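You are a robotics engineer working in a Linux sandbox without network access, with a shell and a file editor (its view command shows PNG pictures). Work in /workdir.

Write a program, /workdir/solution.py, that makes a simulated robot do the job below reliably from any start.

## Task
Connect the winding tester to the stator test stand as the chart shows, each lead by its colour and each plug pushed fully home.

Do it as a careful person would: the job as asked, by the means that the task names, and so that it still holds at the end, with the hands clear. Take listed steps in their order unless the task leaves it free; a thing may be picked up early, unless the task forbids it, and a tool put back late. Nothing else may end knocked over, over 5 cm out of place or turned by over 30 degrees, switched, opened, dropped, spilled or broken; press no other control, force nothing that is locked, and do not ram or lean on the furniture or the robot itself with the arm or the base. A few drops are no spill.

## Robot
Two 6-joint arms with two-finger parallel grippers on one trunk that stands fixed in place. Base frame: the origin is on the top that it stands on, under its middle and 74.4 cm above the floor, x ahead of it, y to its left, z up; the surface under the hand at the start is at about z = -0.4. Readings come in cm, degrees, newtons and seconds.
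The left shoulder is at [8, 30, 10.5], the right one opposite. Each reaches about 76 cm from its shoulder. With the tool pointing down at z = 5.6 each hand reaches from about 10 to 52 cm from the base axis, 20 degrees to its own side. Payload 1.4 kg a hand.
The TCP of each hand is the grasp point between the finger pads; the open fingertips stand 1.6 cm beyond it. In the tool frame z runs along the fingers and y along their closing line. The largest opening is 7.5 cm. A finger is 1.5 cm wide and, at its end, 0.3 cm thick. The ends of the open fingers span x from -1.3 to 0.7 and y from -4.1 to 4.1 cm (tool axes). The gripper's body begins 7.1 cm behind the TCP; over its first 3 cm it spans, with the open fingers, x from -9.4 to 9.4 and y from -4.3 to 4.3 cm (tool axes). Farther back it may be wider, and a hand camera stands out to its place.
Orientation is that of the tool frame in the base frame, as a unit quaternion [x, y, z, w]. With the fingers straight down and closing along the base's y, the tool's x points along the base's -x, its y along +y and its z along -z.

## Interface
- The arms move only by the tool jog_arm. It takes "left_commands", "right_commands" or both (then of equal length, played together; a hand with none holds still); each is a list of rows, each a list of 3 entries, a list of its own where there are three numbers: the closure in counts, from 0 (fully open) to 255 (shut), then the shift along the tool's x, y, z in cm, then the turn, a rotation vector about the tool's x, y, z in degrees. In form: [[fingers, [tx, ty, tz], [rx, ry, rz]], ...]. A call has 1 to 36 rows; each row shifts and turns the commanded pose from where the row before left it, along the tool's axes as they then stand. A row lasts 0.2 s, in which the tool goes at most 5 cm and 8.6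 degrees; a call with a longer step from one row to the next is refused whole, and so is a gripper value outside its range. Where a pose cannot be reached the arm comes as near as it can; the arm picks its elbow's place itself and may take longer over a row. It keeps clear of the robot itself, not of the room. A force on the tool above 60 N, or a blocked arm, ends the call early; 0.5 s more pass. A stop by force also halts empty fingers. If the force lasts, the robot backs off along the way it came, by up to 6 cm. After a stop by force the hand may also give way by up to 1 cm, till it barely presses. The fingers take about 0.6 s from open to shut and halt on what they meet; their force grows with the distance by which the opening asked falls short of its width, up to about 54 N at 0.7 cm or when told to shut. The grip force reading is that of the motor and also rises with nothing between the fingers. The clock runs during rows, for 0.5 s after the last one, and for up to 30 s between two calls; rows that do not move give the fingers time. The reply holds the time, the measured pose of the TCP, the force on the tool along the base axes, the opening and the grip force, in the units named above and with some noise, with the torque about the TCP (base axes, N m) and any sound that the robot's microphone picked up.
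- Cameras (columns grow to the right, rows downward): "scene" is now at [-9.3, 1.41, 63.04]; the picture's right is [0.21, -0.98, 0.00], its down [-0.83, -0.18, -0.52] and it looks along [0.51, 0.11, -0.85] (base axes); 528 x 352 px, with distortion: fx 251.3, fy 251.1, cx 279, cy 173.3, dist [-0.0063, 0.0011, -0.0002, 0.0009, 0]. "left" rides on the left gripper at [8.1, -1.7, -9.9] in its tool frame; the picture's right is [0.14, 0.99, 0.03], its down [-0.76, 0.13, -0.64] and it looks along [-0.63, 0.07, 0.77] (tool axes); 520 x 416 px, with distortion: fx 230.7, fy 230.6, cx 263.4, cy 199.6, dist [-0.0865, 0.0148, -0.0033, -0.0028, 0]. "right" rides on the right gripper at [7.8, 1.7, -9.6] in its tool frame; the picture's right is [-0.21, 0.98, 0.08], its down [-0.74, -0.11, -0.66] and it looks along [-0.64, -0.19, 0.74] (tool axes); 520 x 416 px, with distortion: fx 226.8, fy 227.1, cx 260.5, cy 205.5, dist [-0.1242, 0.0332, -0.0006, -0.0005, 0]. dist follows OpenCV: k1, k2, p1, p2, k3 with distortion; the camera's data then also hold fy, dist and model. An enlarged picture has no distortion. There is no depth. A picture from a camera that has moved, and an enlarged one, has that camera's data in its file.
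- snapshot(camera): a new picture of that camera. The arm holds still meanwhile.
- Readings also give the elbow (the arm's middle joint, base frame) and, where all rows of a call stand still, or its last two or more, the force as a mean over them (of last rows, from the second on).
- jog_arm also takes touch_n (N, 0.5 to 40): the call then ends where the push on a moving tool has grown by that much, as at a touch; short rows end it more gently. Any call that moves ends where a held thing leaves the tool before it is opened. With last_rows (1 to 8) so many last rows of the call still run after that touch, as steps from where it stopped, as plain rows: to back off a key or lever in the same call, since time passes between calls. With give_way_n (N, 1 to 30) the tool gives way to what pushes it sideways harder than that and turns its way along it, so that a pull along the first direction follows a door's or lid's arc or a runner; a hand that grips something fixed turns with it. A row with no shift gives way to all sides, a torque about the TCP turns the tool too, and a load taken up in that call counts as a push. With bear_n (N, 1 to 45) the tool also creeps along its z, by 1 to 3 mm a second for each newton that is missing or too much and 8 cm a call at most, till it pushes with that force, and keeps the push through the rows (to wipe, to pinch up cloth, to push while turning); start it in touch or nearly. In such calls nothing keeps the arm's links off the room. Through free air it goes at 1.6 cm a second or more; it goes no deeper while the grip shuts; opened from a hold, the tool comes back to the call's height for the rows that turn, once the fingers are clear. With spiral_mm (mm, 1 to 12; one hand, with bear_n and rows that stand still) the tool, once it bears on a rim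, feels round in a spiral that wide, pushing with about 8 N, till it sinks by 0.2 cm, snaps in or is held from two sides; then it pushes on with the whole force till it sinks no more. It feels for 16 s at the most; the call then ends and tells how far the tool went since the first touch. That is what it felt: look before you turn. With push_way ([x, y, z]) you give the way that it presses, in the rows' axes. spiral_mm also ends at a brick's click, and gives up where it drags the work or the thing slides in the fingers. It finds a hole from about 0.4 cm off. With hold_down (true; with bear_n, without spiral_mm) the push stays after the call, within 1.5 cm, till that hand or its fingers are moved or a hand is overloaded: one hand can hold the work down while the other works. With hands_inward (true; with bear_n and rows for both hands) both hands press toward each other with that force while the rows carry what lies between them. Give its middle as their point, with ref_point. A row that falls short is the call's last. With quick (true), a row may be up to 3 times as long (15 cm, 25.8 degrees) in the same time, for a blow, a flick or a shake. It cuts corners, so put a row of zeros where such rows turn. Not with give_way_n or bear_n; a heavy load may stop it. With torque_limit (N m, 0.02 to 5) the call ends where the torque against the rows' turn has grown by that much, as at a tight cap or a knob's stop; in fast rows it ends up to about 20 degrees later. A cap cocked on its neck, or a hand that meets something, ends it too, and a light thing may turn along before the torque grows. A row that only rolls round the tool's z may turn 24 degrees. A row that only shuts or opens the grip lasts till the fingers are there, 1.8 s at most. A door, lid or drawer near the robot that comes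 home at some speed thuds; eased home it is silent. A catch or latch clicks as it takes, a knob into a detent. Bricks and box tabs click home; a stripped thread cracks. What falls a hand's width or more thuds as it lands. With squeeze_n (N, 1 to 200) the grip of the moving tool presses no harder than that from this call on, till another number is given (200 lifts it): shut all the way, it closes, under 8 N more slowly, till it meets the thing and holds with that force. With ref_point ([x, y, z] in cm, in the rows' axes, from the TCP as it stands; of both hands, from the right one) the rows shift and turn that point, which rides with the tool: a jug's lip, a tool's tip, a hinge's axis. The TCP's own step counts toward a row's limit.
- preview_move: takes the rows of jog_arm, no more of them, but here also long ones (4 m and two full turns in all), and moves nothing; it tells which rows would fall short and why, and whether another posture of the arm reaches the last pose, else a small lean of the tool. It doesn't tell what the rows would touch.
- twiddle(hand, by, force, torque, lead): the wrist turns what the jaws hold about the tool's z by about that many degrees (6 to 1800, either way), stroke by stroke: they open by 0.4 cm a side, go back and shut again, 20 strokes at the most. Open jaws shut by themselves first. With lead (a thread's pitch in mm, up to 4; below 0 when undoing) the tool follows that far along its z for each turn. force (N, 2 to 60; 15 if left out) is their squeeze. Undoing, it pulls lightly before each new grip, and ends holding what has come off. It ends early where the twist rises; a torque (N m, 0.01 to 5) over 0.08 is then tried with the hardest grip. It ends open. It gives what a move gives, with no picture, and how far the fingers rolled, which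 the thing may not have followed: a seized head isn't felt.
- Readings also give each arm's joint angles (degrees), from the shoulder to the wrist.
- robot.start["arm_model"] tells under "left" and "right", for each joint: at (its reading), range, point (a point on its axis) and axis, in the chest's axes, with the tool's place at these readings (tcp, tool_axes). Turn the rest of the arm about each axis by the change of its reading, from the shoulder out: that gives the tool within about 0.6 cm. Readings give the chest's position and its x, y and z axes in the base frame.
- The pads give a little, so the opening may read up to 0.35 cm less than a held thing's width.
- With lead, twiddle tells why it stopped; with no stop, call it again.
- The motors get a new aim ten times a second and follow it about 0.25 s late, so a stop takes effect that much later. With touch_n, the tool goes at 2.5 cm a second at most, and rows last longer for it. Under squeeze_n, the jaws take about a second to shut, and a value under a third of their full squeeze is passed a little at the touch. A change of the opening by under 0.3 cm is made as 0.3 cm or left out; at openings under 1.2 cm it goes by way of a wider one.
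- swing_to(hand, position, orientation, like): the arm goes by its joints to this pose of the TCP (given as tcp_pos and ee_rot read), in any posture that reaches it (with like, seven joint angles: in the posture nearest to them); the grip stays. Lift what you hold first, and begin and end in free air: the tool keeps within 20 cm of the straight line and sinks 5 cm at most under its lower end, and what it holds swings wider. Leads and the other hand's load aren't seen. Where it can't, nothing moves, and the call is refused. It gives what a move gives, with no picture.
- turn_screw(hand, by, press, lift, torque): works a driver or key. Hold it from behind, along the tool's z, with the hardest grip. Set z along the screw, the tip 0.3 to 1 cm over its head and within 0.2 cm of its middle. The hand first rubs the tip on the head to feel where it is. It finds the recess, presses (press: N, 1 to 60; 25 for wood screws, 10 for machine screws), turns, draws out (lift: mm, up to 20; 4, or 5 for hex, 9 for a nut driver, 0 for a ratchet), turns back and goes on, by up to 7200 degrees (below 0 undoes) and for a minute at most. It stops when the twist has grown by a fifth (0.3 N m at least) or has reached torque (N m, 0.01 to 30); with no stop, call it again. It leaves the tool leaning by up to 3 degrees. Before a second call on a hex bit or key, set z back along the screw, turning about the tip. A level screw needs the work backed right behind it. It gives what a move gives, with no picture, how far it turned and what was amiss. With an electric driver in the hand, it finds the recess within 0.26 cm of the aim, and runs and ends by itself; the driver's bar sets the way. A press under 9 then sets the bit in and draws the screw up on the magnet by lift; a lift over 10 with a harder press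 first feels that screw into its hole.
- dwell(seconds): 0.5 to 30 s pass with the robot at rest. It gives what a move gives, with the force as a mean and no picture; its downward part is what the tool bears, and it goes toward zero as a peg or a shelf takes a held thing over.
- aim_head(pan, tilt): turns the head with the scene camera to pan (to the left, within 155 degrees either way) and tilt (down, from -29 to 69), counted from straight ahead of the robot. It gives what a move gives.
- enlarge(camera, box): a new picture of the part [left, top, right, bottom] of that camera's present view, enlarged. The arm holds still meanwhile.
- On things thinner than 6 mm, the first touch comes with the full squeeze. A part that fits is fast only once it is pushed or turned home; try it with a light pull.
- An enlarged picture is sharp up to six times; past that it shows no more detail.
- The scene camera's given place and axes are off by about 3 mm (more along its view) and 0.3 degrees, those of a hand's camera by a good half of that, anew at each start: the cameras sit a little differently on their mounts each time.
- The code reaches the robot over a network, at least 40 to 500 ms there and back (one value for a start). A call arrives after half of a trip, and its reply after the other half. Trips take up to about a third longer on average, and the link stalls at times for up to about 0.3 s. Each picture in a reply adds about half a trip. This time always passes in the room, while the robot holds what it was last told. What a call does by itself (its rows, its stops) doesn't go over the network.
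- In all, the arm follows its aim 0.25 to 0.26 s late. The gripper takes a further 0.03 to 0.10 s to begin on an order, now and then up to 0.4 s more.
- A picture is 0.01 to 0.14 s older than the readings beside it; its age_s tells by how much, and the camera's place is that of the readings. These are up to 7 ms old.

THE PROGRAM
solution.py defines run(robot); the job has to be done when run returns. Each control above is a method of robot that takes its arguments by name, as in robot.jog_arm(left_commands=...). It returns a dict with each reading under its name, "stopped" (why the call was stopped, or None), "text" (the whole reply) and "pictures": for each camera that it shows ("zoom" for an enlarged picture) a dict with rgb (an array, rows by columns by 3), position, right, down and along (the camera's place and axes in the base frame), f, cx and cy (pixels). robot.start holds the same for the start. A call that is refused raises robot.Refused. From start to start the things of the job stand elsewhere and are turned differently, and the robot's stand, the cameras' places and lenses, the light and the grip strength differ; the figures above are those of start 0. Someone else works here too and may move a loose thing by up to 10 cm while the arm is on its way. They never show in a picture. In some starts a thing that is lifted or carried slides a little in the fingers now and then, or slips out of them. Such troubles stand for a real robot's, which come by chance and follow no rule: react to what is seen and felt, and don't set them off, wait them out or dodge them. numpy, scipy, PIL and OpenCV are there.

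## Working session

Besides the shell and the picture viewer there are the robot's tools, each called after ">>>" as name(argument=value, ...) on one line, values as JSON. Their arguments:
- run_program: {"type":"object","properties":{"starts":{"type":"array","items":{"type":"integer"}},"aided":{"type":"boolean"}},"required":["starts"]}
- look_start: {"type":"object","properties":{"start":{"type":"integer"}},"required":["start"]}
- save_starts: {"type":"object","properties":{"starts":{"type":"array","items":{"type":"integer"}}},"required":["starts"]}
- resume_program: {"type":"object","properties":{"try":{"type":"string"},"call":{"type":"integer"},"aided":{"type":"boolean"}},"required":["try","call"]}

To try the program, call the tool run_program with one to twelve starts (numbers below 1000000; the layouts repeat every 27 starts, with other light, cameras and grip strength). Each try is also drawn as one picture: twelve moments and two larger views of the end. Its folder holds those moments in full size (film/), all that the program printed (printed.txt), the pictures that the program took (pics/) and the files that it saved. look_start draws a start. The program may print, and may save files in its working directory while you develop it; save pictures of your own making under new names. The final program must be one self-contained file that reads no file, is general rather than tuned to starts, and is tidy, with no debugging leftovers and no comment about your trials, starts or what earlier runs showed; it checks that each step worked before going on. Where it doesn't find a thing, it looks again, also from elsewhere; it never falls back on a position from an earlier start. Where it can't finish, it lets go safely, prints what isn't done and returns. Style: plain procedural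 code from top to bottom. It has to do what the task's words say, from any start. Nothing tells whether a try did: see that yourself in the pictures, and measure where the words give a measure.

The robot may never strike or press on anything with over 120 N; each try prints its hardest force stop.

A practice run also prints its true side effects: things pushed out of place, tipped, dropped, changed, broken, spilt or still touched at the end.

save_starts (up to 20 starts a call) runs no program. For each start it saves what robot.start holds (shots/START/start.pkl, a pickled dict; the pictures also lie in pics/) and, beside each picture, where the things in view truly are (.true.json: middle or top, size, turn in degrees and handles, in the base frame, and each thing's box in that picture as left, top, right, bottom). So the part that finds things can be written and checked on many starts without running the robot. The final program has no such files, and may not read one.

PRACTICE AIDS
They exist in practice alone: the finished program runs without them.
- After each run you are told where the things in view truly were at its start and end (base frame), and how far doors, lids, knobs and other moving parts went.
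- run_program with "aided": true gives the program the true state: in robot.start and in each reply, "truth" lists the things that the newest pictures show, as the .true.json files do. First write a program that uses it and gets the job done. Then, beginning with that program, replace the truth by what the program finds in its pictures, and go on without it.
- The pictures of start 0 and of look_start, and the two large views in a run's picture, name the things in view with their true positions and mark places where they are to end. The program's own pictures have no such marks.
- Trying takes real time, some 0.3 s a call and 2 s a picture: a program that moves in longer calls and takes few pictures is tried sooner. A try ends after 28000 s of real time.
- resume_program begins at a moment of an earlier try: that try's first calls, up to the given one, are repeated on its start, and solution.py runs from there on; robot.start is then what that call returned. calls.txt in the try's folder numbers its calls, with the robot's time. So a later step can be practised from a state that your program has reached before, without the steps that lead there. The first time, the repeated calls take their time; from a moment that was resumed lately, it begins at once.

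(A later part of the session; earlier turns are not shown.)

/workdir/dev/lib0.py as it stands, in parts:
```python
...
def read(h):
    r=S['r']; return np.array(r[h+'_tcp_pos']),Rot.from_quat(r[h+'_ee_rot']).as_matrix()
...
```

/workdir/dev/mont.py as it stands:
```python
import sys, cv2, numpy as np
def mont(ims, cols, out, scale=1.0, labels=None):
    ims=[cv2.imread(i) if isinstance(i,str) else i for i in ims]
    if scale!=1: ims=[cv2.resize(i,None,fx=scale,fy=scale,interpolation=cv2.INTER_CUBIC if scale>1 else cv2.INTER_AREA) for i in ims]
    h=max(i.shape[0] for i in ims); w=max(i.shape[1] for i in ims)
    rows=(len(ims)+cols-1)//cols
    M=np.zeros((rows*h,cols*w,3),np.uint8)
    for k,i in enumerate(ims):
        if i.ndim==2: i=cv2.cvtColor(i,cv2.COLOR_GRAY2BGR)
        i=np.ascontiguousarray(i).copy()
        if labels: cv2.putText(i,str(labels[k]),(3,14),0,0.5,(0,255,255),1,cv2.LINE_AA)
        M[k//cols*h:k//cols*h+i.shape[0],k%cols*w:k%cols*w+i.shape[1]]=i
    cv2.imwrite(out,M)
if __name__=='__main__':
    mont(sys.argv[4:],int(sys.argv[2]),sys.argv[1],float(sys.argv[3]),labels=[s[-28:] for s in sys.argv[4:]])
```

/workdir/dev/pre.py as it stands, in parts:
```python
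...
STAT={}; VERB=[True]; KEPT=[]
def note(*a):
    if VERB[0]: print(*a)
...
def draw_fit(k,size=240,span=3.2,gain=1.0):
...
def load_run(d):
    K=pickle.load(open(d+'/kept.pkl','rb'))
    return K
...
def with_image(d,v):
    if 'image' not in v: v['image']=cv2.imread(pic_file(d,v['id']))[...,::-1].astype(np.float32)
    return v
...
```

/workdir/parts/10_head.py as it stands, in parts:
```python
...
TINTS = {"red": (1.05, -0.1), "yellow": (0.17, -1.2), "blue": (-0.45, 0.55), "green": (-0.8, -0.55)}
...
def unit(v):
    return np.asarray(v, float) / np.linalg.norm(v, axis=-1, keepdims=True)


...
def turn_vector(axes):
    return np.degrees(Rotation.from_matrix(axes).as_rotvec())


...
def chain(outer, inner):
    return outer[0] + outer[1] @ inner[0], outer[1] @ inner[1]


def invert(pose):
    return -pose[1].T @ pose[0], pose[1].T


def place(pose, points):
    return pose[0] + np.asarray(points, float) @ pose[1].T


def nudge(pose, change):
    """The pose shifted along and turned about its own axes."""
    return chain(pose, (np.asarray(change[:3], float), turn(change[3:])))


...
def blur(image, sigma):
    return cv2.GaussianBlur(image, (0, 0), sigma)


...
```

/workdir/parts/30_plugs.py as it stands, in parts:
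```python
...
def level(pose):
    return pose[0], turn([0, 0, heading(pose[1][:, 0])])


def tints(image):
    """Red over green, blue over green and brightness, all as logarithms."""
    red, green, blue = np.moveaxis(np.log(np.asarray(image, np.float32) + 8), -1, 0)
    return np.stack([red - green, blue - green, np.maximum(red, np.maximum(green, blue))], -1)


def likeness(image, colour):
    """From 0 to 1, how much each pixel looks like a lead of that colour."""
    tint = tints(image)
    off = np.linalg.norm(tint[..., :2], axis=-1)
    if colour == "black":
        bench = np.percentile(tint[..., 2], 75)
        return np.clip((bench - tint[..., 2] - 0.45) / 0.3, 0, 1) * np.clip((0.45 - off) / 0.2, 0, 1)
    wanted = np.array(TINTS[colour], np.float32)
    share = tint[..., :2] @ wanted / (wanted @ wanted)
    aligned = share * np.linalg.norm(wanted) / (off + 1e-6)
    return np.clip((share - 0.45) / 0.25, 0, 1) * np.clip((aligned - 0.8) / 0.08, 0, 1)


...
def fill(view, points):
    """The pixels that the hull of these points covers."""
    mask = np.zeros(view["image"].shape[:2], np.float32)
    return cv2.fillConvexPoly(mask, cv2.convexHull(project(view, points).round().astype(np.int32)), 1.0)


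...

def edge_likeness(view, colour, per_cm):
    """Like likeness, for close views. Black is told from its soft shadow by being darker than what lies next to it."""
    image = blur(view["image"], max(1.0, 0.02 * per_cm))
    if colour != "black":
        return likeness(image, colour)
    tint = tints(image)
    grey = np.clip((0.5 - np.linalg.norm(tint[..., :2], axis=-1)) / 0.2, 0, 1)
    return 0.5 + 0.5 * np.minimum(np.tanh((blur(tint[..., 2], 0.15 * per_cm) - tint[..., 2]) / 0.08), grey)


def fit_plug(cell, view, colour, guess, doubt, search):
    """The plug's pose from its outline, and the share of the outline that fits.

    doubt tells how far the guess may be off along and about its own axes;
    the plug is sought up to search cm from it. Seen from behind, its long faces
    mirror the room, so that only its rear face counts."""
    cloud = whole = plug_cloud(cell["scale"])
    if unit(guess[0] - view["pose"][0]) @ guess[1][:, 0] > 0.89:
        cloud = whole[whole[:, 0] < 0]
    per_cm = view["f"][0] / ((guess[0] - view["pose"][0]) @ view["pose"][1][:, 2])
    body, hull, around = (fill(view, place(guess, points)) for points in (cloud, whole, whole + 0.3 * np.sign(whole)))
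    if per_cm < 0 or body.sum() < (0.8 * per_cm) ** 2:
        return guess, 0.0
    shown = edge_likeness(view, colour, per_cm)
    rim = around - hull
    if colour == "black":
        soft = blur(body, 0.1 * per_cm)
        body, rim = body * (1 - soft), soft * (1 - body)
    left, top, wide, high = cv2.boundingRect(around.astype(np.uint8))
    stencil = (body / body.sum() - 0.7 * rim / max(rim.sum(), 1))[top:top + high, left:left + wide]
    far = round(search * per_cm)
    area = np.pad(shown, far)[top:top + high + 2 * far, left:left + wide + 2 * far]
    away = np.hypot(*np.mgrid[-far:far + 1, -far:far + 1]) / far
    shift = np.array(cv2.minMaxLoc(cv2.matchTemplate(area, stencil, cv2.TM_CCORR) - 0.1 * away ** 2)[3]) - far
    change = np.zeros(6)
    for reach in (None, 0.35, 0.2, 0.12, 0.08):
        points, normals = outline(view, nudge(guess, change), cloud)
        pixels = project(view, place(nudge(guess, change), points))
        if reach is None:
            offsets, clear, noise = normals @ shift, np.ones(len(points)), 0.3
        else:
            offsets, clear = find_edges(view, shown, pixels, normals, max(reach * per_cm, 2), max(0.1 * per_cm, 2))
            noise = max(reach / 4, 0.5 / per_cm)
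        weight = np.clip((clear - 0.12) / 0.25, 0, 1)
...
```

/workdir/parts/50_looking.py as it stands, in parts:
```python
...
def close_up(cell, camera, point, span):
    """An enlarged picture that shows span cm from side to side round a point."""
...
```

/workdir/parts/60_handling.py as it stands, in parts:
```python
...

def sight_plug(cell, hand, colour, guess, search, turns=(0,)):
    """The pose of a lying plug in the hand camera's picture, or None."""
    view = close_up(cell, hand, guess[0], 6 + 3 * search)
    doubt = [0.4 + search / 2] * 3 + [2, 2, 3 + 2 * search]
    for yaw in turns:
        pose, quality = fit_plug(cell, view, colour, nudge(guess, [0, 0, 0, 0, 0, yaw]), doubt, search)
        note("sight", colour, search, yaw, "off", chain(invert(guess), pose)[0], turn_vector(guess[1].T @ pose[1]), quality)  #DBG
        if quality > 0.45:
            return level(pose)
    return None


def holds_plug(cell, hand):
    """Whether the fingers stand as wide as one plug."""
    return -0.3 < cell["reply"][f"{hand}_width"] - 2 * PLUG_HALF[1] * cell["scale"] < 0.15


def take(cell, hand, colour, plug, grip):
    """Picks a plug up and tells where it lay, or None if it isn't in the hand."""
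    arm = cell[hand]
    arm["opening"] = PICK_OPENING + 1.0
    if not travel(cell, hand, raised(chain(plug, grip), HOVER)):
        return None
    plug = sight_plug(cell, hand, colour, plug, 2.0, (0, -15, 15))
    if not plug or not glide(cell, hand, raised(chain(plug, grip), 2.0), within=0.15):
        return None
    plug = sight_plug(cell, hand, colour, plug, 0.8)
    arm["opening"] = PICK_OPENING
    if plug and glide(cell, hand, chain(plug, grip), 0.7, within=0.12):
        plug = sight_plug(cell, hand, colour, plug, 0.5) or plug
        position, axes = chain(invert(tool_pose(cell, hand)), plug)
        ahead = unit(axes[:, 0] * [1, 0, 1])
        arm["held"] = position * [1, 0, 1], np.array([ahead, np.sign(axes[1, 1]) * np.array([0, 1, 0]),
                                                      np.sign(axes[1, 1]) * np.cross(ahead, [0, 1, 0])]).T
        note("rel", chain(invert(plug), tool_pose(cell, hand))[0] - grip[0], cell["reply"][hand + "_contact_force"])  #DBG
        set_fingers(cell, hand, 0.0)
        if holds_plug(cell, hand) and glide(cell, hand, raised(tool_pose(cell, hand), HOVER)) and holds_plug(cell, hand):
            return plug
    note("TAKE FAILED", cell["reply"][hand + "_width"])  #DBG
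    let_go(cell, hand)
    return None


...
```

```bash
cd /workdir && ls runs/021_start23 runs/021_start23/film | head -60; cat dev/pics.py; cat dev/prelude.py dev/build.py dev/sum.py
```

```text
runs/021_start23:
R.pkl
calls.txt
cell_185.pkl
cell_316.pkl
cell_343.pkl
cell_38.pkl
cell_506.pkl
cell_534.pkl
cell_62.pkl
cell_675.pkl
film
film.png
kept.pkl
log.txt
map_0046.jpg
map_0071.jpg
map_0194.jpg
map_0325.jpg
map_0352.jpg
map_0517.jpg
map_0543.jpg
pics
printed.txt
solution.py

runs/021_start23/film:
00_0s.png
01_31s.png
02_70s.png
03_107s.png
04_154s.png
05_217s.png
06_344s.png
07_474s.png
08_619s.png
09_725s.png
10_847s.png
11_959s.png
import sys,glob,os
sys.path.insert(0,'/workdir/dev')
from mont import mont
import cv2,numpy as np
# pics.py run cols scale call call ... (r suffix: turn by 180)
d=sys.argv[1]
calls=[int(l.split()[0]) for l in open(d+'/calls.txt') if 'snap' in l or 'enl' in l]
F=sorted([f for f in glob.glob(d+'/pics/*.png') if not os.path.basename(f).startswith('000_')],key=lambda f:int(os.path.basename(f).split('_')[0]))
ims=[];labs=[]
for a in sys.argv[4:]:
    r=a.endswith('r'); a=a.rstrip('r'); lo,hi=(map(int,a.split('-')) if '-' in a else (int(a),int(a)))
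    for c in calls:
        if lo<=c<=hi and calls.index(c)<len(F):
            im=cv2.imread(F[calls.index(c)]); im=(255*(im/255)**.75).astype(np.uint8); ims.append(im[::-1,::-1] if r else im); labs.append(c)
mont(ims,int(sys.argv[2]),'/workdir/view/m2.png',float(sys.argv[3]),labs)
import pickle as _pk, time as _tm, traceback as _tb
np.set_printoptions(precision=2,suppress=True,linewidth=250)
STAT={'calls':0,'pics':0}; _KEPT=[]; _ST={'t':0.0,'truth':{}}
def _fmt(a): return f'{a:.2f}' if isinstance(a,(float,np.floating)) else str(a)
def note(*a):
    _ST['f'].write(f"[{STAT['calls']} {_ST['t']:.0f}s] "+' '.join(_fmt(x) for x in a)+'\n'); _ST['f'].flush()
def _slim(x):
    if isinstance(x,dict): return {k:_slim(v) for k,v in x.items() if k!='image'}
    return x
def keep(kind,**k): _KEPT.append(dict(_slim(k),kind=kind,call=STAT['calls']))
class _Proxy:
    def __init__(s,r): s._r=r; s.start=r.start; s.Refused=r.Refused
    def __getattr__(s,n):
        def f(**k):
            STAT['calls']+=1
            o=getattr(s._r,n)(**k); _ST['t']=o.get('time_s',_ST['t'])
            STAT['pics']+=bool(o.get('pictures'))
            T=o.get('truth')
            if T and o.get('pictures'): _ST['truth']=T['things'] if isinstance(T,dict) else T
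            return o
        return f
_run=run
def run(robot):
    _ST['f']=open('log.txt','w'); t=_tm.time()
    try: _run(_Proxy(robot))
    except Exception: note(_tb.format_exc()); print(_tb.format_exc()[-600:])
    note('END real',_tm.time()-t,'cpu',_tm.process_time())
    _pk.dump(_KEPT,open('kept.pkl','wb'))
MAXR=[99]
def checkpoint(cell):
    STAT['round']=STAT.get('round',0)+1
    note('#### ROUND',STAT['round'],{k:d['plugged'] for k,d in cell['devices'].items()})
    _pk.dump({k:v for k,v in cell.items() if k not in('robot','maps')},open(f"cell_{STAT['calls']}.pkl",'wb'))
    return STAT['round']>MAXR[0]
def keep_map(image): cv2.imwrite(f"map_{STAT['calls']:04d}.jpg",image[...,::-1].astype(np.uint8))
def amend(**k): _KEPT[-1].update(k)
ONLY=[]; FIRST=[]
import sys,glob
# build.py [final | dev] [file.py ...] ["python line" ...]
args=sys.argv[1:]
s=''.join(open(f).read() for f in sorted(glob.glob('/workdir/parts/*.py')))
if 'final' in args: s=''.join(l for l in s.splitlines(True) if not l.rstrip().endswith('#DBG')).rstrip()+'\n'
else:
    s+=''.join(open(f).read() for f in args if f.endswith('.py'))
    s+=open('/workdir/dev/prelude.py').read()
    s+=''.join(a+'\n' for a in args if '=' in a)
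compile(s,'solution.py','exec'); open('/workdir/solution.py','w').write(s); print(args,len(s.splitlines()),'lines')
import sys,glob,re
for d in sorted(glob.glob(f'/workdir/runs/{sys.argv[1]}_start*'),key=lambda d:int(d.split('start')[1])):
    if sys.argv[2:] and d.split('start')[1] not in sys.argv[2:]: continue
    o=[]; nl=nf=0; last=None
    for l in open(d+'/log.txt'):
        m=re.match(r'\[(\d+) (\d+)s\] (.*)',l)
        if not m:
            if 'Error' in l or 'Refused' in l: o.append(l.strip()[:120])
            continue
        c,t,x=m.groups(); w=re.sub(r'[][(),]|array',' ',x).split()
        if not w: continue
        if w[0]=='==': o.append(f"\n {c} {w[1][0]}{w[2][:3]}>{w[3][:1]}" if w[1]!='RELAY' else f"| {c} r{w[2][:3]}{w[3][0]}{w[5][0]}"); nl=nf=0
        elif w[0]=='line': nl+=1
        elif w[0]=='FED': nf+=1
        elif w[0]=='PUSH': last=w
        elif w[0]=='touch': o.append(f"hold@{last[3]}({last[4]})" if last else 'hold')
        elif w[0]=='SNAP': o.append(f"snap@{w[3]}"+(f"(x{w[4]} y{w[5]} z{w[6]} mv{w[7]})" if len(w)>7 else ''))
        elif w[0]=='PLUGGED': o.append(f"{w[3]} l{nl}f{nf}"+(f" last@{last[3]}({last[4]})" if w[3]=='False' and last else ''))
        elif w[0]=='SETBACK': o.append(f'SETB'+(f'(l{nl}f{nf})' if nl else ''))
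        elif w[0]=='TAKE': o.append(f'TF{w[2]}')
        elif w[0]=='SAYS' and 'snap' not in x and 'so far' not in x: o.append(f"<{c}:"+(re.sub(r'.*\(row \d+: (the arm would )?','',x)[:28])+'>')
        elif w[0]=='STOPPED' and w[2]!='None': o.append(f'<{c}:STOP>')
        elif w[0] in('NO','!!') or 'FAILED' in x: o.append(f'<{c}:{x[:40]}>' if w[0]=='!!' else f'<{c}:{x[:14]}>')
        elif w[0]=='END': o.append(f'END {c} {t}s')
    print('##',d.split('start')[1],' '.join(o))
```

View /workdir/runs/021_start23/film.png

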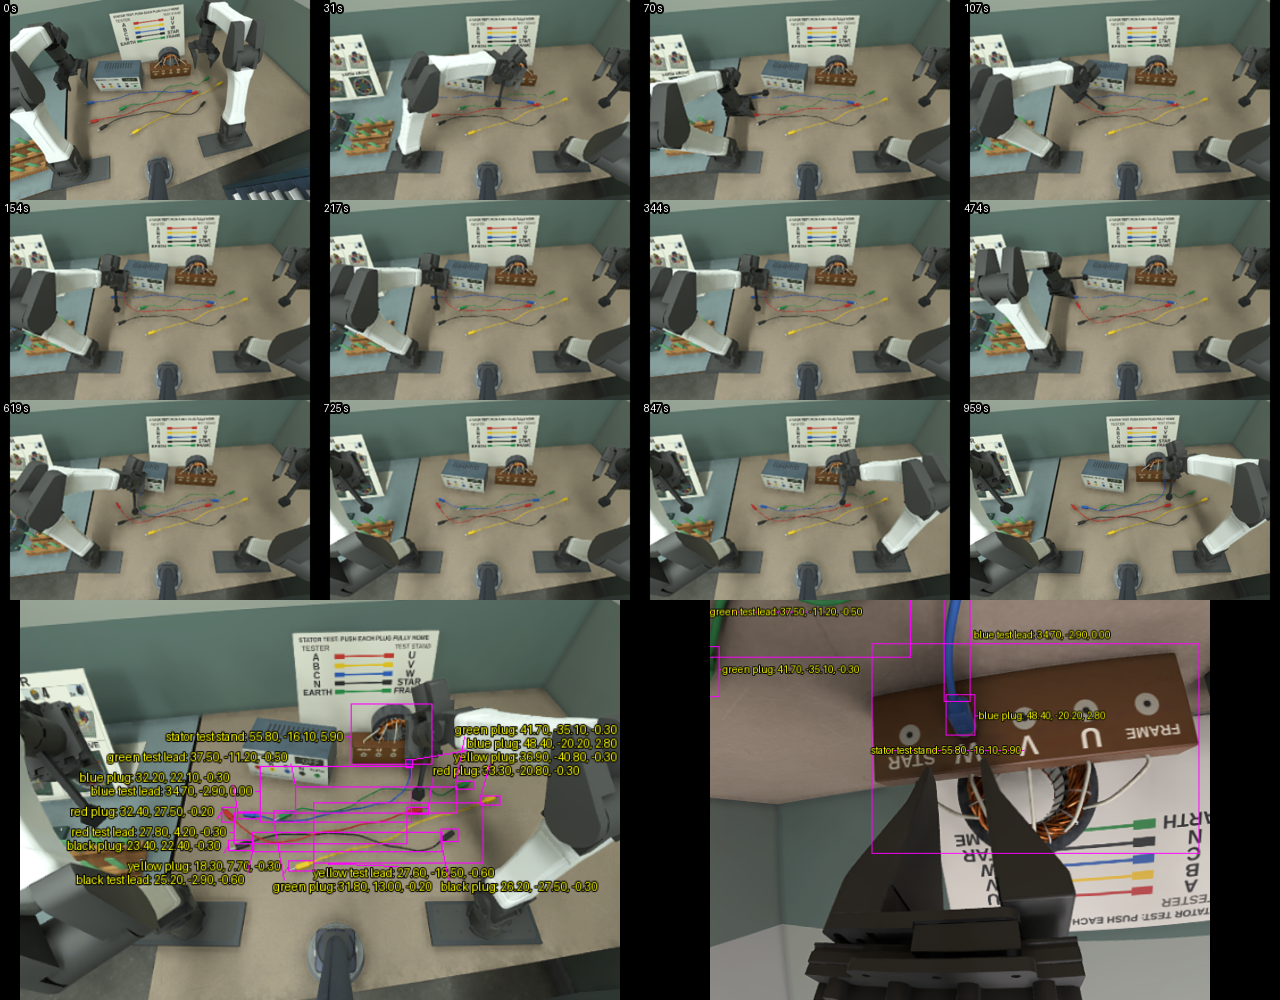

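```bash
cd /workdir && grep -E "held|pitch|FED|rel |sight " runs/021_start23/log.txt | awk -F'[[ ]' '$2>=73 && $2<=185' | cut -c1-150 | head -48
```

```text
[75 96s] sight red 2.00 0 off [ 0.37  0.01 -0.21] [ 2.04 -2.05 -0.92] 0.90
[77 98s] sight red 0.80 0 off [-0.08  0.03  0.04] [0.68 0.18 0.55] 0.64
[81 103s] sight red 0.50 0 off [-0.16 -0.04  0.03] [ 0.84 -0.89  1.31] 0.89
[81 103s] rel [ 0.06 -0.07  0.02] [0.5, -0.4, -1.1]
[85 110s] held red [-0.09 -0.01  0.01] 0.78
[85 110s] pitch 0.60 5.23 7.31
[91 117s] FED red tester wanted [-0.85  0.    0.1 ] tip [0.17 0.   0.06]
[93 120s] FED red tester wanted [-0.85  0.    0.1 ] tip [0.18 0.   0.07]
[95 124s] FED red tester wanted [-0.85  0.    0.1 ] tip [ 0.21 -0.    0.07]
[105 138s] FED red tester wanted [-0.85  0.    0.1 ] tip [0.16 0.01 0.06]
[107 141s] FED red tester wanted [-0.85  0.    0.1 ] tip [0.18 0.01 0.06]
[109 145s] FED red tester wanted [-0.85  0.    0.1 ] tip [0.22 0.01 0.09]
[116 154s] held red [-0.16 -0.01  0.06] 0.85
[116 154s] pitch -0.80 12.61 18.88
[118 156s] FED red tester wanted [-0.85  0.    0.1 ] tip [ 0.01 -0.    0.06]
[120 160s] FED red tester wanted [-0.85  0.    0.1 ] tip [ 0.02 -0.    0.06]
[122 163s] FED red tester wanted [-0.85  0.    0.1 ] tip [ 0.05 -0.01  0.08]
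[128 171s] FED red tester wanted [-0.85  0.    0.2 ] tip [ 0.03 -0.    0.06]
[130 175s] FED red tester wanted [-0.85  0.    0.2 ] tip [ 0.03 -0.    0.06]
[132 178s] FED red tester wanted [-0.85  0.    0.2 ] tip [ 0.05 -0.    0.07]
[136 184s] FED red tester wanted [-0.85  0.    0.  ] tip [-0.34  0.05 -0.07]
[138 187s] FED red tester wanted [-0.85  0.    0.  ] tip [-0.33  0.05 -0.06]
[140 190s] FED red tester wanted [-0.85  0.    0.  ] tip [-0.03 -0.    0.1 ]
[145 196s] held red [-0.03 -0.    0.01] 0.82
[145 196s] pitch -0.40 9.26 12.94
[147 199s] FED red tester wanted [-0.85  0.    0.1 ] tip [-0.02 -0.    0.05]
[149 202s] FED red tester wanted [-0.85  0.    0.1 ] tip [ 0.   -0.01  0.05]
[151 206s] FED red tester wanted [-0.85  0.    0.1 ] tip [ 0.01 -0.01  0.06]
[155 211s] FED red tester wanted [-0.85  0.12  0.1 ] tip [-0.02 -0.    0.05]
[157 214s] FED red tester wanted [-0.85  0.12  0.1 ] tip [-0.   -0.    0.05]
[159 217s] FED red tester wanted [-0.85  0.12  0.1 ] tip [ 0.07 -0.    0.08]
[165 226s] FED red tester wanted [-0.85 -0.12  0.1 ] tip [-0.32 -0.05 -0.03]
[167 230s] FED red tester wanted [-0.85 -0.12  0.1 ] tip [-0.09 -0.02  0.09]
[169 233s] FED red tester wanted [-0.85 -0.12  0.1 ] tip [-0.01 -0.02  0.09]
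[172 236s] held red [-0.03 -0.    0.01] 0.86
[172 236s] pitch -0.20 8.50 15.25
[174 239s] FED red tester wanted [-0.85  0.    0.35] tip [-0.03 -0.02  0.05]
[178 244s] FED red tester wanted [-0.85  0.   -0.15] tip [-0.4   0.05 -0.08]
[180 248s] FED red tester wanted [-0.85  0.   -0.15] tip [-0.11 -0.01  0.09]
```

```bash
cd /workdir && cat dev/fits.py; cat dev/lg.sh; python3 dev/fits.py 4 320 '021_start23:73-240'
```

```text
exec(open('/workdir/dev/pre.py').read())
# fits.py cols size run:lo-hi ... [expr]
cols,size=int(sys.argv[1]),int(sys.argv[2]); ims=[];labs=[]
def refit(k):
    if not os.environ.get('REFIT'): return k
    p,q=fit_plug({'scale':k['scale']},k['view'],k['colour'],k['guess'],k['doubt'],k['search'])
    if unit(p[0]-k['view']['pose'][0])@p[1][:,0]>.89: fit_pitch({'scale':k['scale']},k['view'],p,4)
    return dict(KEPT[-1],call=k['call'],q=f"{q:.2f} {chain(invert(k['guess']),p)[0]}")
ex=[a for a in sys.argv[3:] if "k[" in a]
for a in sys.argv[3:]:
    if a in ex: continue
    r,rng=a.split(':')
    for d in sorted(glob.glob('runs/'+r)):
        KK=load_run(d)
        for part in rng.split(','):
            lo,hi=map(int,(part.split('-')*2)[:2] if '-' not in part else part.split('-'))
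            for k in KK:
                if k['kind']=='fit' and lo<=k['call']<=hi and all(eval(e) for e in ex):
                    with_image(d,k['view']); k=refit(k); ims.append(draw_fit(k,size,2.2,.7)); labs.append(f"{d.split('start')[1]}:{k['call']} {k.get('q','')}")
mont(ims,cols,'view/m1.png',1,labs)
#!/bin/bash
# lg.sh run from to [extra exclusion]
awk -F'[[ ]' -v a=$2 -v b=$3 '{if ($0 ~ /^\[[0-9]+ /) c=$2+0} c>=a && c<=b' runs/$1/log.txt | grep -vE "drive|settle|travel|arm fit|sighting|follow t|follow s${4:+|$4}" | sed -E 's/  +/ /g; s/np.float64//g; s/array//g' | cut -c1-170
```

```bash
cd /workdir && dev/lg.sh 021_start6 40 62 "gauge|panel |hold " ; dev/lg.sh 021_start5 196 216 "gauge|panel |hold "; python3 dev/fits.py 4 320 '021_start6:46-56' '021_start5:196-215'
```

```text
[47 53s] candidate red [30.17 11.05 0.12] 91.51 1.29 0.89
[48 53s] candidate red [ 28.09 -40.25 0.12] -93.32 1.28 0.91
[48 53s] hands red tester {'left': (0.5760297071821092), 'right': (0.3785813923573418)}
[48 53s] hands red stand {'left': (-8.112243721378679), 'right': (0.03457597783905869)}
[48 53s] ready? [-2.78 -7.75] 3.29
[48 53s] ready? [1. 1.] 7.46
[48 53s] == PLUG red stand
[50 61s] sight red 2.00 0 off [ 0.97 -0.07 -0.43] [-2.16 -1.56 1.81] 0.77
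[52 63s] sight red 0.80 0 off [ 1.28 -0.14 -0.33] [-1.32 0.3 2.16] 0.42
[52 63s] TAKE FAILED 3.60
[54 67s] SETBACK red
[54 67s] #### ROUND 2 {'tester': {}, 'stand': {}}
[202 244s] candidate red [39.44 -8.73 0.14] -37.65 1.24 0.69
[202 244s] hands red tester {'left': (0.5821376848498196), 'right': (-8.242035942918182)}
[202 244s] ready? [-0.52 0.58] 0.00
[202 244s] grip [((-1.8249648456247916), 'right', ([[180. , -14. , 0. , -0.8]]))]
[202 244s] == RELAY red right for left
[204 257s] sight red 2.00 0 off [ 0.61 -0.78 2.89] [-0.48 0.42 2.68] 0.69
[208 261s] sight red 0.80 0 off [ 0.02 0.04 -0.09] [-0.05 0.47 -0.1 ] 0.70
[212 267s] sight red 0.50 0 off [-0.05 -0.04 -0.37] [0.28 0.46 0.14] 0.66
[212 267s] rel [0.05 0.1 0.38] [-2.5, -3.1, 1.0]
[213 268s] TAKE FAILED 0.00
[215 272s] SETBACK red
[215 272s] #### ROUND 3 {'tester': {}, 'stand': {'red': True}}
```

View /workdir/view/m1.png

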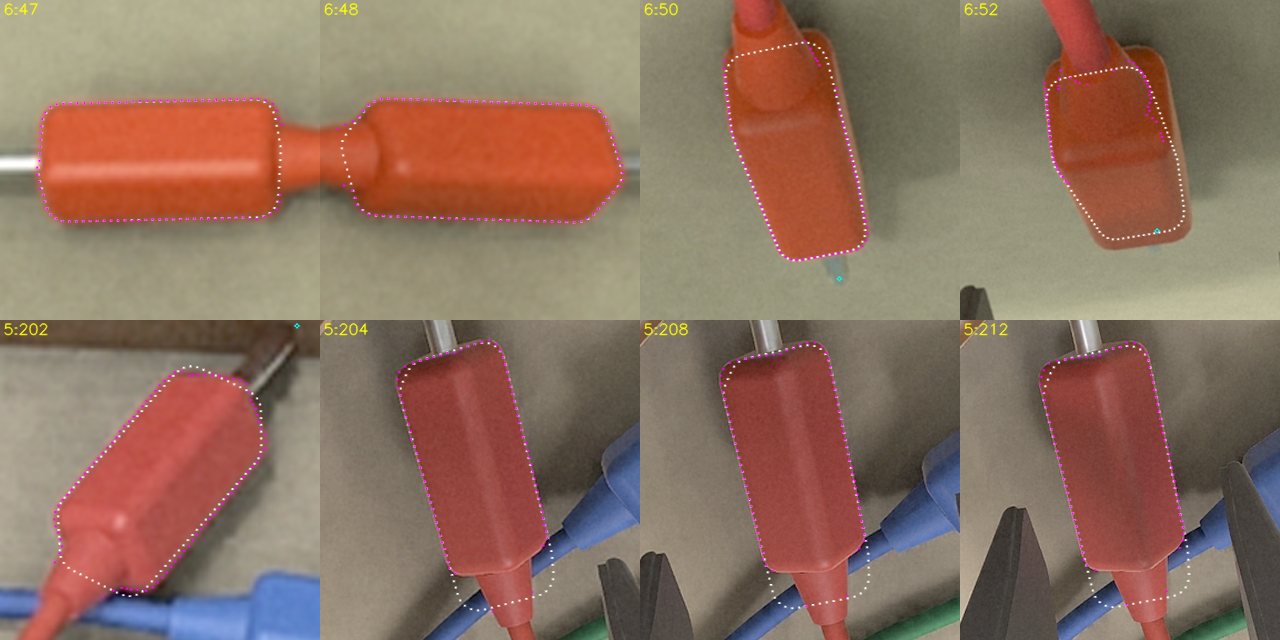

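```bash
cd /workdir && cat dev/pre.py && nproc && cat > dev/g3.py <<'EOF'
exec(open('/workdir/dev/pre.py').read())
from multiprocessing import Pool
def takes(d):
    out=[]
    for k in load_run(d):
        if k['kind']=='fit' and k['view']['pose'][0][2]<45 and k['search'] in (2.0,0.8,0.5) and k['doubt'][0]==k['doubt'][1]:
            if k['search']==2.0:
                if out and out[-1][-1]['call']==k['call']: continue
                out.append([])
            if out and not (out[-1] and out[-1][-1]['call']==k['call']): out[-1].append(dict(k,d=d))
    return out
if __name__=='__main__':
    T=[t for d in sorted(glob.glob('runs/01[6-9]_*')+glob.glob('runs/02[01]_*')) if os.path.exists(d+'/kept.pkl') for t in takes(d)]
    pickle.dump(T,open('dev/takes.pkl','wb'))
    print(len(T),sum(map(len,T)))
    for i in range(3):
        z=np.array([t[i]['pose'][0][2]-(-.55+.695*t[i]['scale']) for t in T if len(t)>i and t[i]['colour']!='black'])
        print(i,len(z),np.percentile(z,[2,10,25,50,75,90,98]).round(2))
EOF
python3 dev/g3.py
```

```text
import pickle,sys,json,os,glob,time
sys.path.insert(0,'/workdir/dev')
import numpy as np, cv2
from mont import mont
np.set_printoptions(precision=2,suppress=True,linewidth=200)
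STAT={}; VERB=[True]; KEPT=[]
def note(*a):
    if VERB[0]: print(*a)
def keep(kind,**k): KEPT.append(dict(k,kind=kind))
for f in sorted(glob.glob('/workdir/parts/*.py')): exec(compile(open(f).read(),f,'exec'))
def bgr(im): return np.ascontiguousarray(np.clip(im,0,255).astype(np.uint8)[...,::-1])
def draw_fit(k,size=240,span=3.2,gain=1.0):
    v=k['view']; c=project(v,k['pose'][0]); per=v['f'][0]/((k['pose'][0]-v['pose'][0])@v['pose'][1][:,2]); z=size/(2*span*per)
    M=np.array([[z,0,size/2-z*c[0]],[0,z,size/2-z*c[1]]])
    im=bgr(255*(np.clip(cv2.warpAffine(v['image'],M,(size,size),flags=cv2.INTER_CUBIC),0,255)/255)**gain); T=lambda p:tuple(((np.asarray(p)*z+M[:,2])*16).round().astype(int).tolist())
    pts,_=outline(v,k['pose'],plug_cloud(k['scale']))
    for p in project(v,place(k['pose'],pts)): cv2.circle(im,T(p),8,(255,255,255),-1,cv2.LINE_AA,4)
    for p,w in zip(k['edges'],k['weight']):
        if w>.3: cv2.circle(im,T(p),8,(255,0,255),-1,cv2.LINE_AA,4)
    cv2.circle(im,T(project(v,place(k['pose'],[(PLUG_HALF[0]+PIN_LENGTH)*k['scale'],0,0]))),32,(255,255,0),1,cv2.LINE_AA,4)
    return im
def load_run(d):
    K=pickle.load(open(d+'/kept.pkl','rb'))
    return K
def pic_file(d,i):
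    return sorted([f for f in glob.glob(d+'/pics/*.png') if not os.path.basename(f).startswith('000_')],key=lambda f:int(os.path.basename(f).split('_')[0]))[i-1]
def with_image(d,v):
    if 'image' not in v: v['image']=cv2.imread(pic_file(d,v['id']))[...,::-1].astype(np.float32)
    return v
def keep_map(image): pass
def checkpoint(cell): pass
def amend(**k): KEPT[-1].update(k)
2
146 410
0 108 [-0.74 -0.45 -0.35 -0.21  0.06  0.42  0.57]
1 106 [-0.69 -0.34 -0.18 -0.08  0.2   0.41  0.74]
2 96 [-0.64 -0.33 -0.17 -0.07  0.2   0.37  0.8 ]
```

```bash
cd /workdir && python3 - <<'EOF'
import re
p='parts/30_plugs.py'; s=open(p).read()
s=s.replace('''def likeness(image, colour):
    """From 0 to 1, how much each pixel looks like a lead of that colour."""
    tint = tints(image)
    off = np.linalg.norm(tint[..., :2], axis=-1)
    if colour == "black":
        bench = np.percentile(tint[..., 2], 75)
        return np.clip((bench - tint[..., 2] - 0.45) / 0.3, 0, 1) * np.clip((0.45 - off) / 0.2, 0, 1)
    wanted = np.array(TINTS[colour], np.float32)
    share = tint[..., :2] @ wanted / (wanted @ wanted)
    aligned = share * np.linalg.norm(wanted) / (off + 1e-6)
    return np.clip((share - 0.45) / 0.25, 0, 1) * np.clip((aligned - 0.8) / 0.08, 0, 1)
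''','''def tinged(tint, colour, least):
    """From 0 to 1, how clearly each tint is that colour's, with more than the least share of its strength."""
    wanted = np.array(TINTS[colour], np.float32)
    share = tint[..., :2] @ wanted / (wanted @ wanted)
    aligned = share * np.linalg.norm(wanted) / (np.linalg.norm(tint[..., :2], axis=-1) + 1e-6)
    return np.clip((share - least) / 0.25, 0, 1) * np.clip((aligned - 0.8) / 0.08, 0, 1)


def likeness(image, colour):
    """From 0 to 1, how much each pixel looks like a lead of that colour."""
    tint = tints(image)
    if colour != "black":
        return tinged(tint, colour, 0.45)
    darker = np.percentile(tint[..., 2], 75) - tint[..., 2]
    return np.clip((darker - 0.45) / 0.3, 0, 1) * np.clip((0.45 - np.linalg.norm(tint[..., :2], axis=-1)) / 0.2, 0, 1)
''')
s=s.replace('''def edge_likeness(view, colour, per_cm):
    """Like likeness, for close views. Black is told from its soft shadow by being darker than what lies next to it."""
    image = blur(view["image"], max(1.0, 0.02 * per_cm))
    if colour != "black":
        return likeness(image, colour)
    tint = tints(image)
    grey =''','''def edge_likeness(view, colour, per_cm, rim, pale):
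    """Like likeness, for close views.

    With pale, a face also counts that is only faintly tinged against the rim round the plug.
    Black is told from its soft shadow by being darker than what lies next to it."""
    tint = tints(blur(view["image"], max(1.0, 0.02 * per_cm)))
    if colour != "black":
        shown = tinged(tint, colour, 0.45)
        ground = tint[(rim > 0) & (shown < 0.5)]
        return 0.4 * shown + 0.6 * tinged(tint - np.median(ground, axis=0), colour, 0.1) if pale and len(ground) else shown
    grey =''')
s=s.replace('''def fit_plug(cell, view, colour, guess, doubt, search):''','''def fit_plug(cell, view, colour, guess, doubt, search, first_turn=(0, 0, 0)):''')
s=s.replace('''    body, hull, around = (fill(view, place(guess, points)) for points in (cloud, whole, whole + 0.3 * np.sign(whole)))
''','''    change = np.r_[0.0, 0.0, 0.0, first_turn]
    body, hull, around = (fill(view, place(nudge(guess, change), points))
                          for points in (cloud, whole, whole + 0.3 * np.sign(whole)))
''')
s=s.replace('''    shown = edge_likeness(view, colour, per_cm)
    rim = around - hull
''','''    rim = around - hull
    shown = edge_likeness(view, colour, per_cm, rim, cloud is whole)
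''')
s=s.replace('''    change = np.zeros(6)
    for reach in (None''','''    for reach in (None''')
open(p,'w').write(s)
p='parts/60_handling.py'; s=open(p).read()
a=s.index('def sight_plug'); b=s.index('def holds_plug')
s=s[:a]+'''def sight_plug(cell, hand, colour, guess, search):
    """The pose of a lying plug in the hand camera's picture, or None. The plug may be rolled onto its edge."""
    view = close_up(cell, hand, guess[0], 6 + 3 * search)
    doubt = [0.4 + search / 2, 0.4 + search / 2, 0.3, 12, 3, 3 + 5 * search]
    found, best = None, 0.4
    for roll, yaw in ((0, 0), (30, 0), (-30, 0), (0, 15), (0, -15)):
        pose, quality = fit_plug(cell, view, colour, guess, doubt, search, (roll, 0, yaw * search / 2))
        note("sight", colour, search, roll, yaw, "off", chain(invert(guess), pose)[0], turn_vector(guess[1].T @ pose[1]), quality)  #DBG
        merit = quality - 0.3 * max(abs(pose[0][2] - guess[0][2]) - 0.4, 0) - 0.05 * bool(roll or yaw)
        if merit > best:
            found, best = level(pose), merit
        if best > 0.75:
            break
    STAT["merit"] = best  #DBG
    return found


'''+s[b:]
s=s.replace('''    plug = sight_plug(cell, hand, colour, plug, 2.0, (0, -15, 15))''','''    plug = sight_plug(cell, hand, colour, plug, 2.0)''')
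open(p,'w').write(s)
EOF
cat > dev/g4.py <<'EOF'
exec(open('/workdir/dev/pre.py').read())
from multiprocessing import Pool
cv2.setNumThreads(1)
VERB[0]=False
def one(t):
    global close_up
    out=[]; guess=t[0]['guess']
    for k in t:
        v=with_image(k['d'],dict(k['view'])); close_up=lambda *a:v; KEPT.clear()
        p=sight_plug({'scale':k['scale']},'left',k['colour'],guess,k['search'])
        kk=[x for x in KEPT if p is not None and np.allclose(x['pose'][0],p[0])] or KEPT[:1]
        out.append(dict(d=k['d'],call=k['call'],colour=k['colour'],merit=STAT['merit'] if p else 0,off=chain(invert(guess),p)[0] if p else np.zeros(3),z=(p or guess)[0][2]-(-.55+.695*k['scale']),n=len(KEPT),old=chain(invert(k['guess']),k['pose'])[0],im=draw_fit(kk[0],200,2.2,.7) if kk else np.zeros((200,200,3),np.uint8),rot=turn_vector(guess[1].T@kk[0]['pose'][1]) if kk else 0))
        guess=p or guess
    return out
if __name__=='__main__':
    T=pickle.load(open('dev/takes.pkl','rb')); t0=time.time()
    R=Pool(2).map(one,T,4); print(time.time()-t0)
    ims=[];labs=[]
    for i in range(3):
        X=[r[i] for r in R if len(r)>i]
        print(i,'merit',np.percentile([x['merit'] for x in X],[2,10,25,50]),'z',np.percentile([x['z'] for x in X],[0,2,10,50,90,98,100]),'off',np.percentile([np.linalg.norm(x['off']) for x in X],[50,90,98]),'old',np.percentile([np.linalg.norm(x['old']) for x in X],[50,90,98]),'fits',np.mean([x['n'] for x in X]))
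        for x in X:
            if x['merit']<.52 or abs(x['z'])>.75 or (i and np.linalg.norm(x['off'])>.6): ims.append(x['im']); labs.append(f"{x['d'][6:8]}.{x['d'].split('start')[1]}:{x['call']} {i} {x['merit']:.2f} z{x['z']:.1f}")
    print(len(ims)); mont(ims[:35],7,'view/m1.png',1,labs)
EOF
OMP_NUM_THREADS=1 python3 dev/g4.py
```

```text
20.58742642402649
0 merit [0.62 0.75 0.85 0.88] z [-0.25 -0.23 -0.13  0.07  0.31  0.53  0.62] off [0.37 0.72 0.89] old [0.58 1.14 2.11] fits 1.36986301369863
1 merit [0.41 0.6  0.67 0.8 ] z [-0.29 -0.22 -0.12  0.06  0.44  0.71  0.83] off [0.14 0.37 0.67] old [0.22 0.7  1.2 ] fits 2.415492957746479
2 merit [0.61 0.74 0.79 0.85] z [-0.36 -0.27 -0.14  0.07  0.39  0.64  0.7 ] off [0.11 0.3  0.78] old [0.12 0.37 0.82] fits 1.5491803278688525
18
```

View /workdir/view/m1.png

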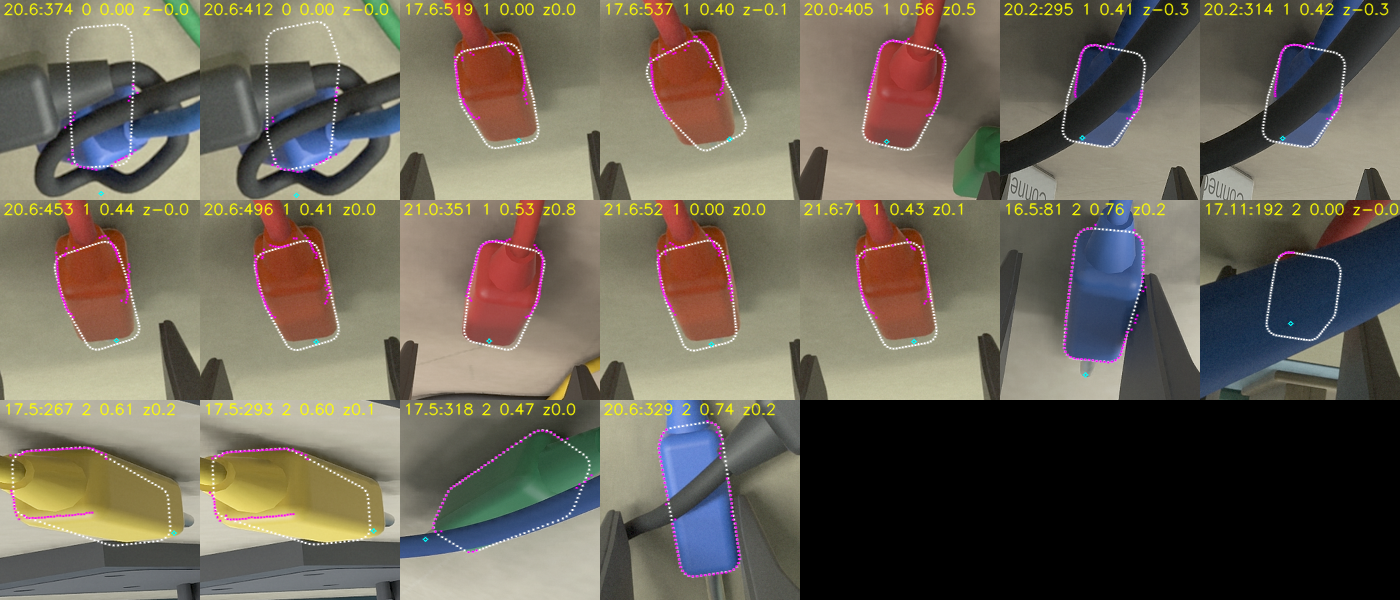

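```bash
cd /workdir && python3 - <<'EOF'
exec(open('/workdir/dev/pre.py').read())
T=pickle.load(open('dev/takes.pkl','rb'))
for i in range(3):
    a=np.array([np.degrees(np.arccos(unit(t[i]['guess'][0]-t[i]['view']['pose'][0])@t[i]['guess'][1][:,0])) for t in T if len(t)>i])
    print(i,np.sort(a[a<40]).round())
EOF
```

```text
0 [30. 30. 30. 31. 31. 31. 31. 31. 31. 31. 31. 31. 31. 31. 32. 32. 32. 32. 32. 32. 32. 32. 32. 32. 32. 32. 32. 32. 32. 32. 32. 32. 32. 32. 32. 32. 32. 33. 33. 33. 33. 33. 33. 33. 33. 33. 33. 33. 33.
 33. 34. 34. 34. 34. 34. 34. 34. 34. 34. 34. 34. 34. 34. 34. 34. 34. 34. 34. 34. 35. 35. 35. 35. 36. 36. 36. 36. 38. 39.]
1 [19. 19. 19. 19. 19. 19. 20. 20. 20. 20. 20. 20. 20. 20. 20. 20. 21. 21. 21. 21. 21. 21. 21. 21. 21. 21. 21. 21. 21. 21. 21. 21. 21. 21. 21. 21. 22. 22. 22. 22. 22. 22. 22. 22. 22. 22. 22. 22. 22.
 22. 22. 22. 22. 22. 22. 22. 22. 22. 22. 23. 23. 23. 23. 23. 23. 23. 23. 23. 23. 23. 23. 23. 23. 24. 24. 24. 25. 28. 30. 33. 34.]
2 [12. 12. 12. 13. 13. 13. 13. 13. 13. 13. 13. 13. 13. 13. 13. 14. 14. 14. 14. 14. 14. 14. 14. 14. 14. 15. 15. 15. 15. 15. 15. 15. 15. 15. 15. 15. 15. 15. 15. 15. 15. 15. 15. 15. 16. 16. 16. 16. 16.
 16. 16. 16. 16. 16. 16. 17. 18. 27. 27. 27. 27. 38. 39. 39.]
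```

```bash
cd /workdir && sed -i 's/@ guess\[1\]\[:, 0\] > 0.89:/@ guess[1][:, 0] > 0.945:/' parts/30_plugs.py && sed -i 's/>.89:/>.945:/' dev/fits.py && sed -i 's/raised(chain(plug, grip), 2.0), within=0.15/raised(chain(plug, grip), 2.4), within=0.15/' parts/60_handling.py && OMP_NUM_THREADS=1 python3 dev/g4.py
```

```text
18.34716820716858
0 merit [0.62 0.75 0.85 0.88] z [-0.25 -0.23 -0.13  0.07  0.31  0.53  0.62] off [0.37 0.72 0.89] old [0.58 1.14 2.11] fits 1.36986301369863
1 merit [0.65 0.7  0.83 0.89] z [-0.29 -0.23 -0.1   0.06  0.44  0.65  0.74] off [0.12 0.27 0.38] old [0.22 0.7  1.2 ] fits 1.5985915492957747
2 merit [0.69 0.74 0.79 0.86] z [-0.36 -0.27 -0.14  0.07  0.42  0.64  0.7 ] off [0.12 0.3  0.52] old [0.12 0.37 0.82] fits 1.5819672131147542
6
```

View /workdir/view/m1.png

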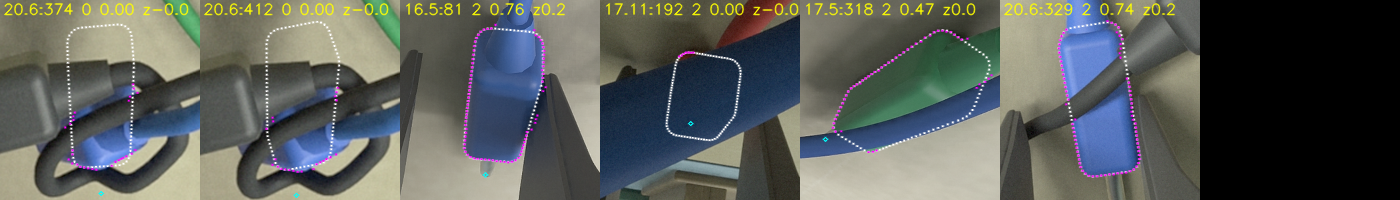

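```bash
cd /workdir && python3 dev/sum.py 020 | sed -E 's/\([^)]*\)//g; s/ +/ /g' | cut -c1-260
```

```text
## 0 | 48 rblall 
 74 Pbla>t hold@22 False l1f2 last@16 | 157 rblarr 
 183 Pbla>s hold@14 False l4f1 last@16 
 265 Pblu>t hold@12 False l4f3 last@18 | 352 rblurr TF0.00 SETB | 375 rblurr TF0.00 SETB 
 399 Pred>s snap@7 True l2f2 | 450 rredll END 465 789s
## 2 
 48 Pbla>t hold@22 False l6f5 last@18 | 151 rblarr | 176 rblarr 
 201 Pbla>s hold@22 False l3f1 last@16 
 289 Pblu>t TF3.59 SETB 
 308 Pblu>t TF3.59 SETB 
 331 Pred>t SETB 
 443 Pred>t SETB | 564 ryelrr END 580 1040s
## 5 <38:the arm can't take that pose> 
 51 Pbla>t SETB 
 162 Pbla>t SETB | 253 rblull 
 280 Pblu>t hold@22 <362:SAYS stopped in row 6 False l4f3 last@21 <374:joint 4 at its end (1 is at > <374:SAYS stopped in row 4 (right> <374:STOP> | 385 rblurr | 411 rblurr | 435 rblurr SETB | 459 rblurr SETB 
 484 Pred>s hold@22 False l3f2 last@21 END 567 838s
## 6 
 48 Pbla>t hold@22 False l2f2 last@14 | 133 rblarr 
 159 Pbla>s hold@14 False l3f1 last@24 
 246 Pblu>t hold@9 False l1f3 last@14 | 319 rblurr <363:follow FAILED > | 372 rblurr SETB <401:follow FAILED > | 410 rblurr SETB <439:follow FAILED > 
 447 Pred>s TF3.56 SETB <482:follow FAILED > 
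 490 Pred>s TF3.56 SETB END 498 614s
## 11 
 48 Pbla>t snap@9 True l3f1 | 103 rblarr 
 129 Pbla>s snap@12 True l4f2 
 193 Pblu>t snap@12 True l3f3 | 254 rblurr | 280 rblurr | 304 rblurr SETB | 326 rblurr SETB 
 351 Pred>t snap@8 True l3f2 END 395 634s
## 23 
 48 Pbla>s hold@18 False l11f8 last@16 | 165 rblall | 191 rblall | 216 rblall SETB | 241 rblall SETB | 268 rblull 
 295 Pblu>t hold@22 False l4f1 last@14 | 383 rblurr 
 407 Pblu>s hold@8 False l1f2 last@16 END 468 704s
```

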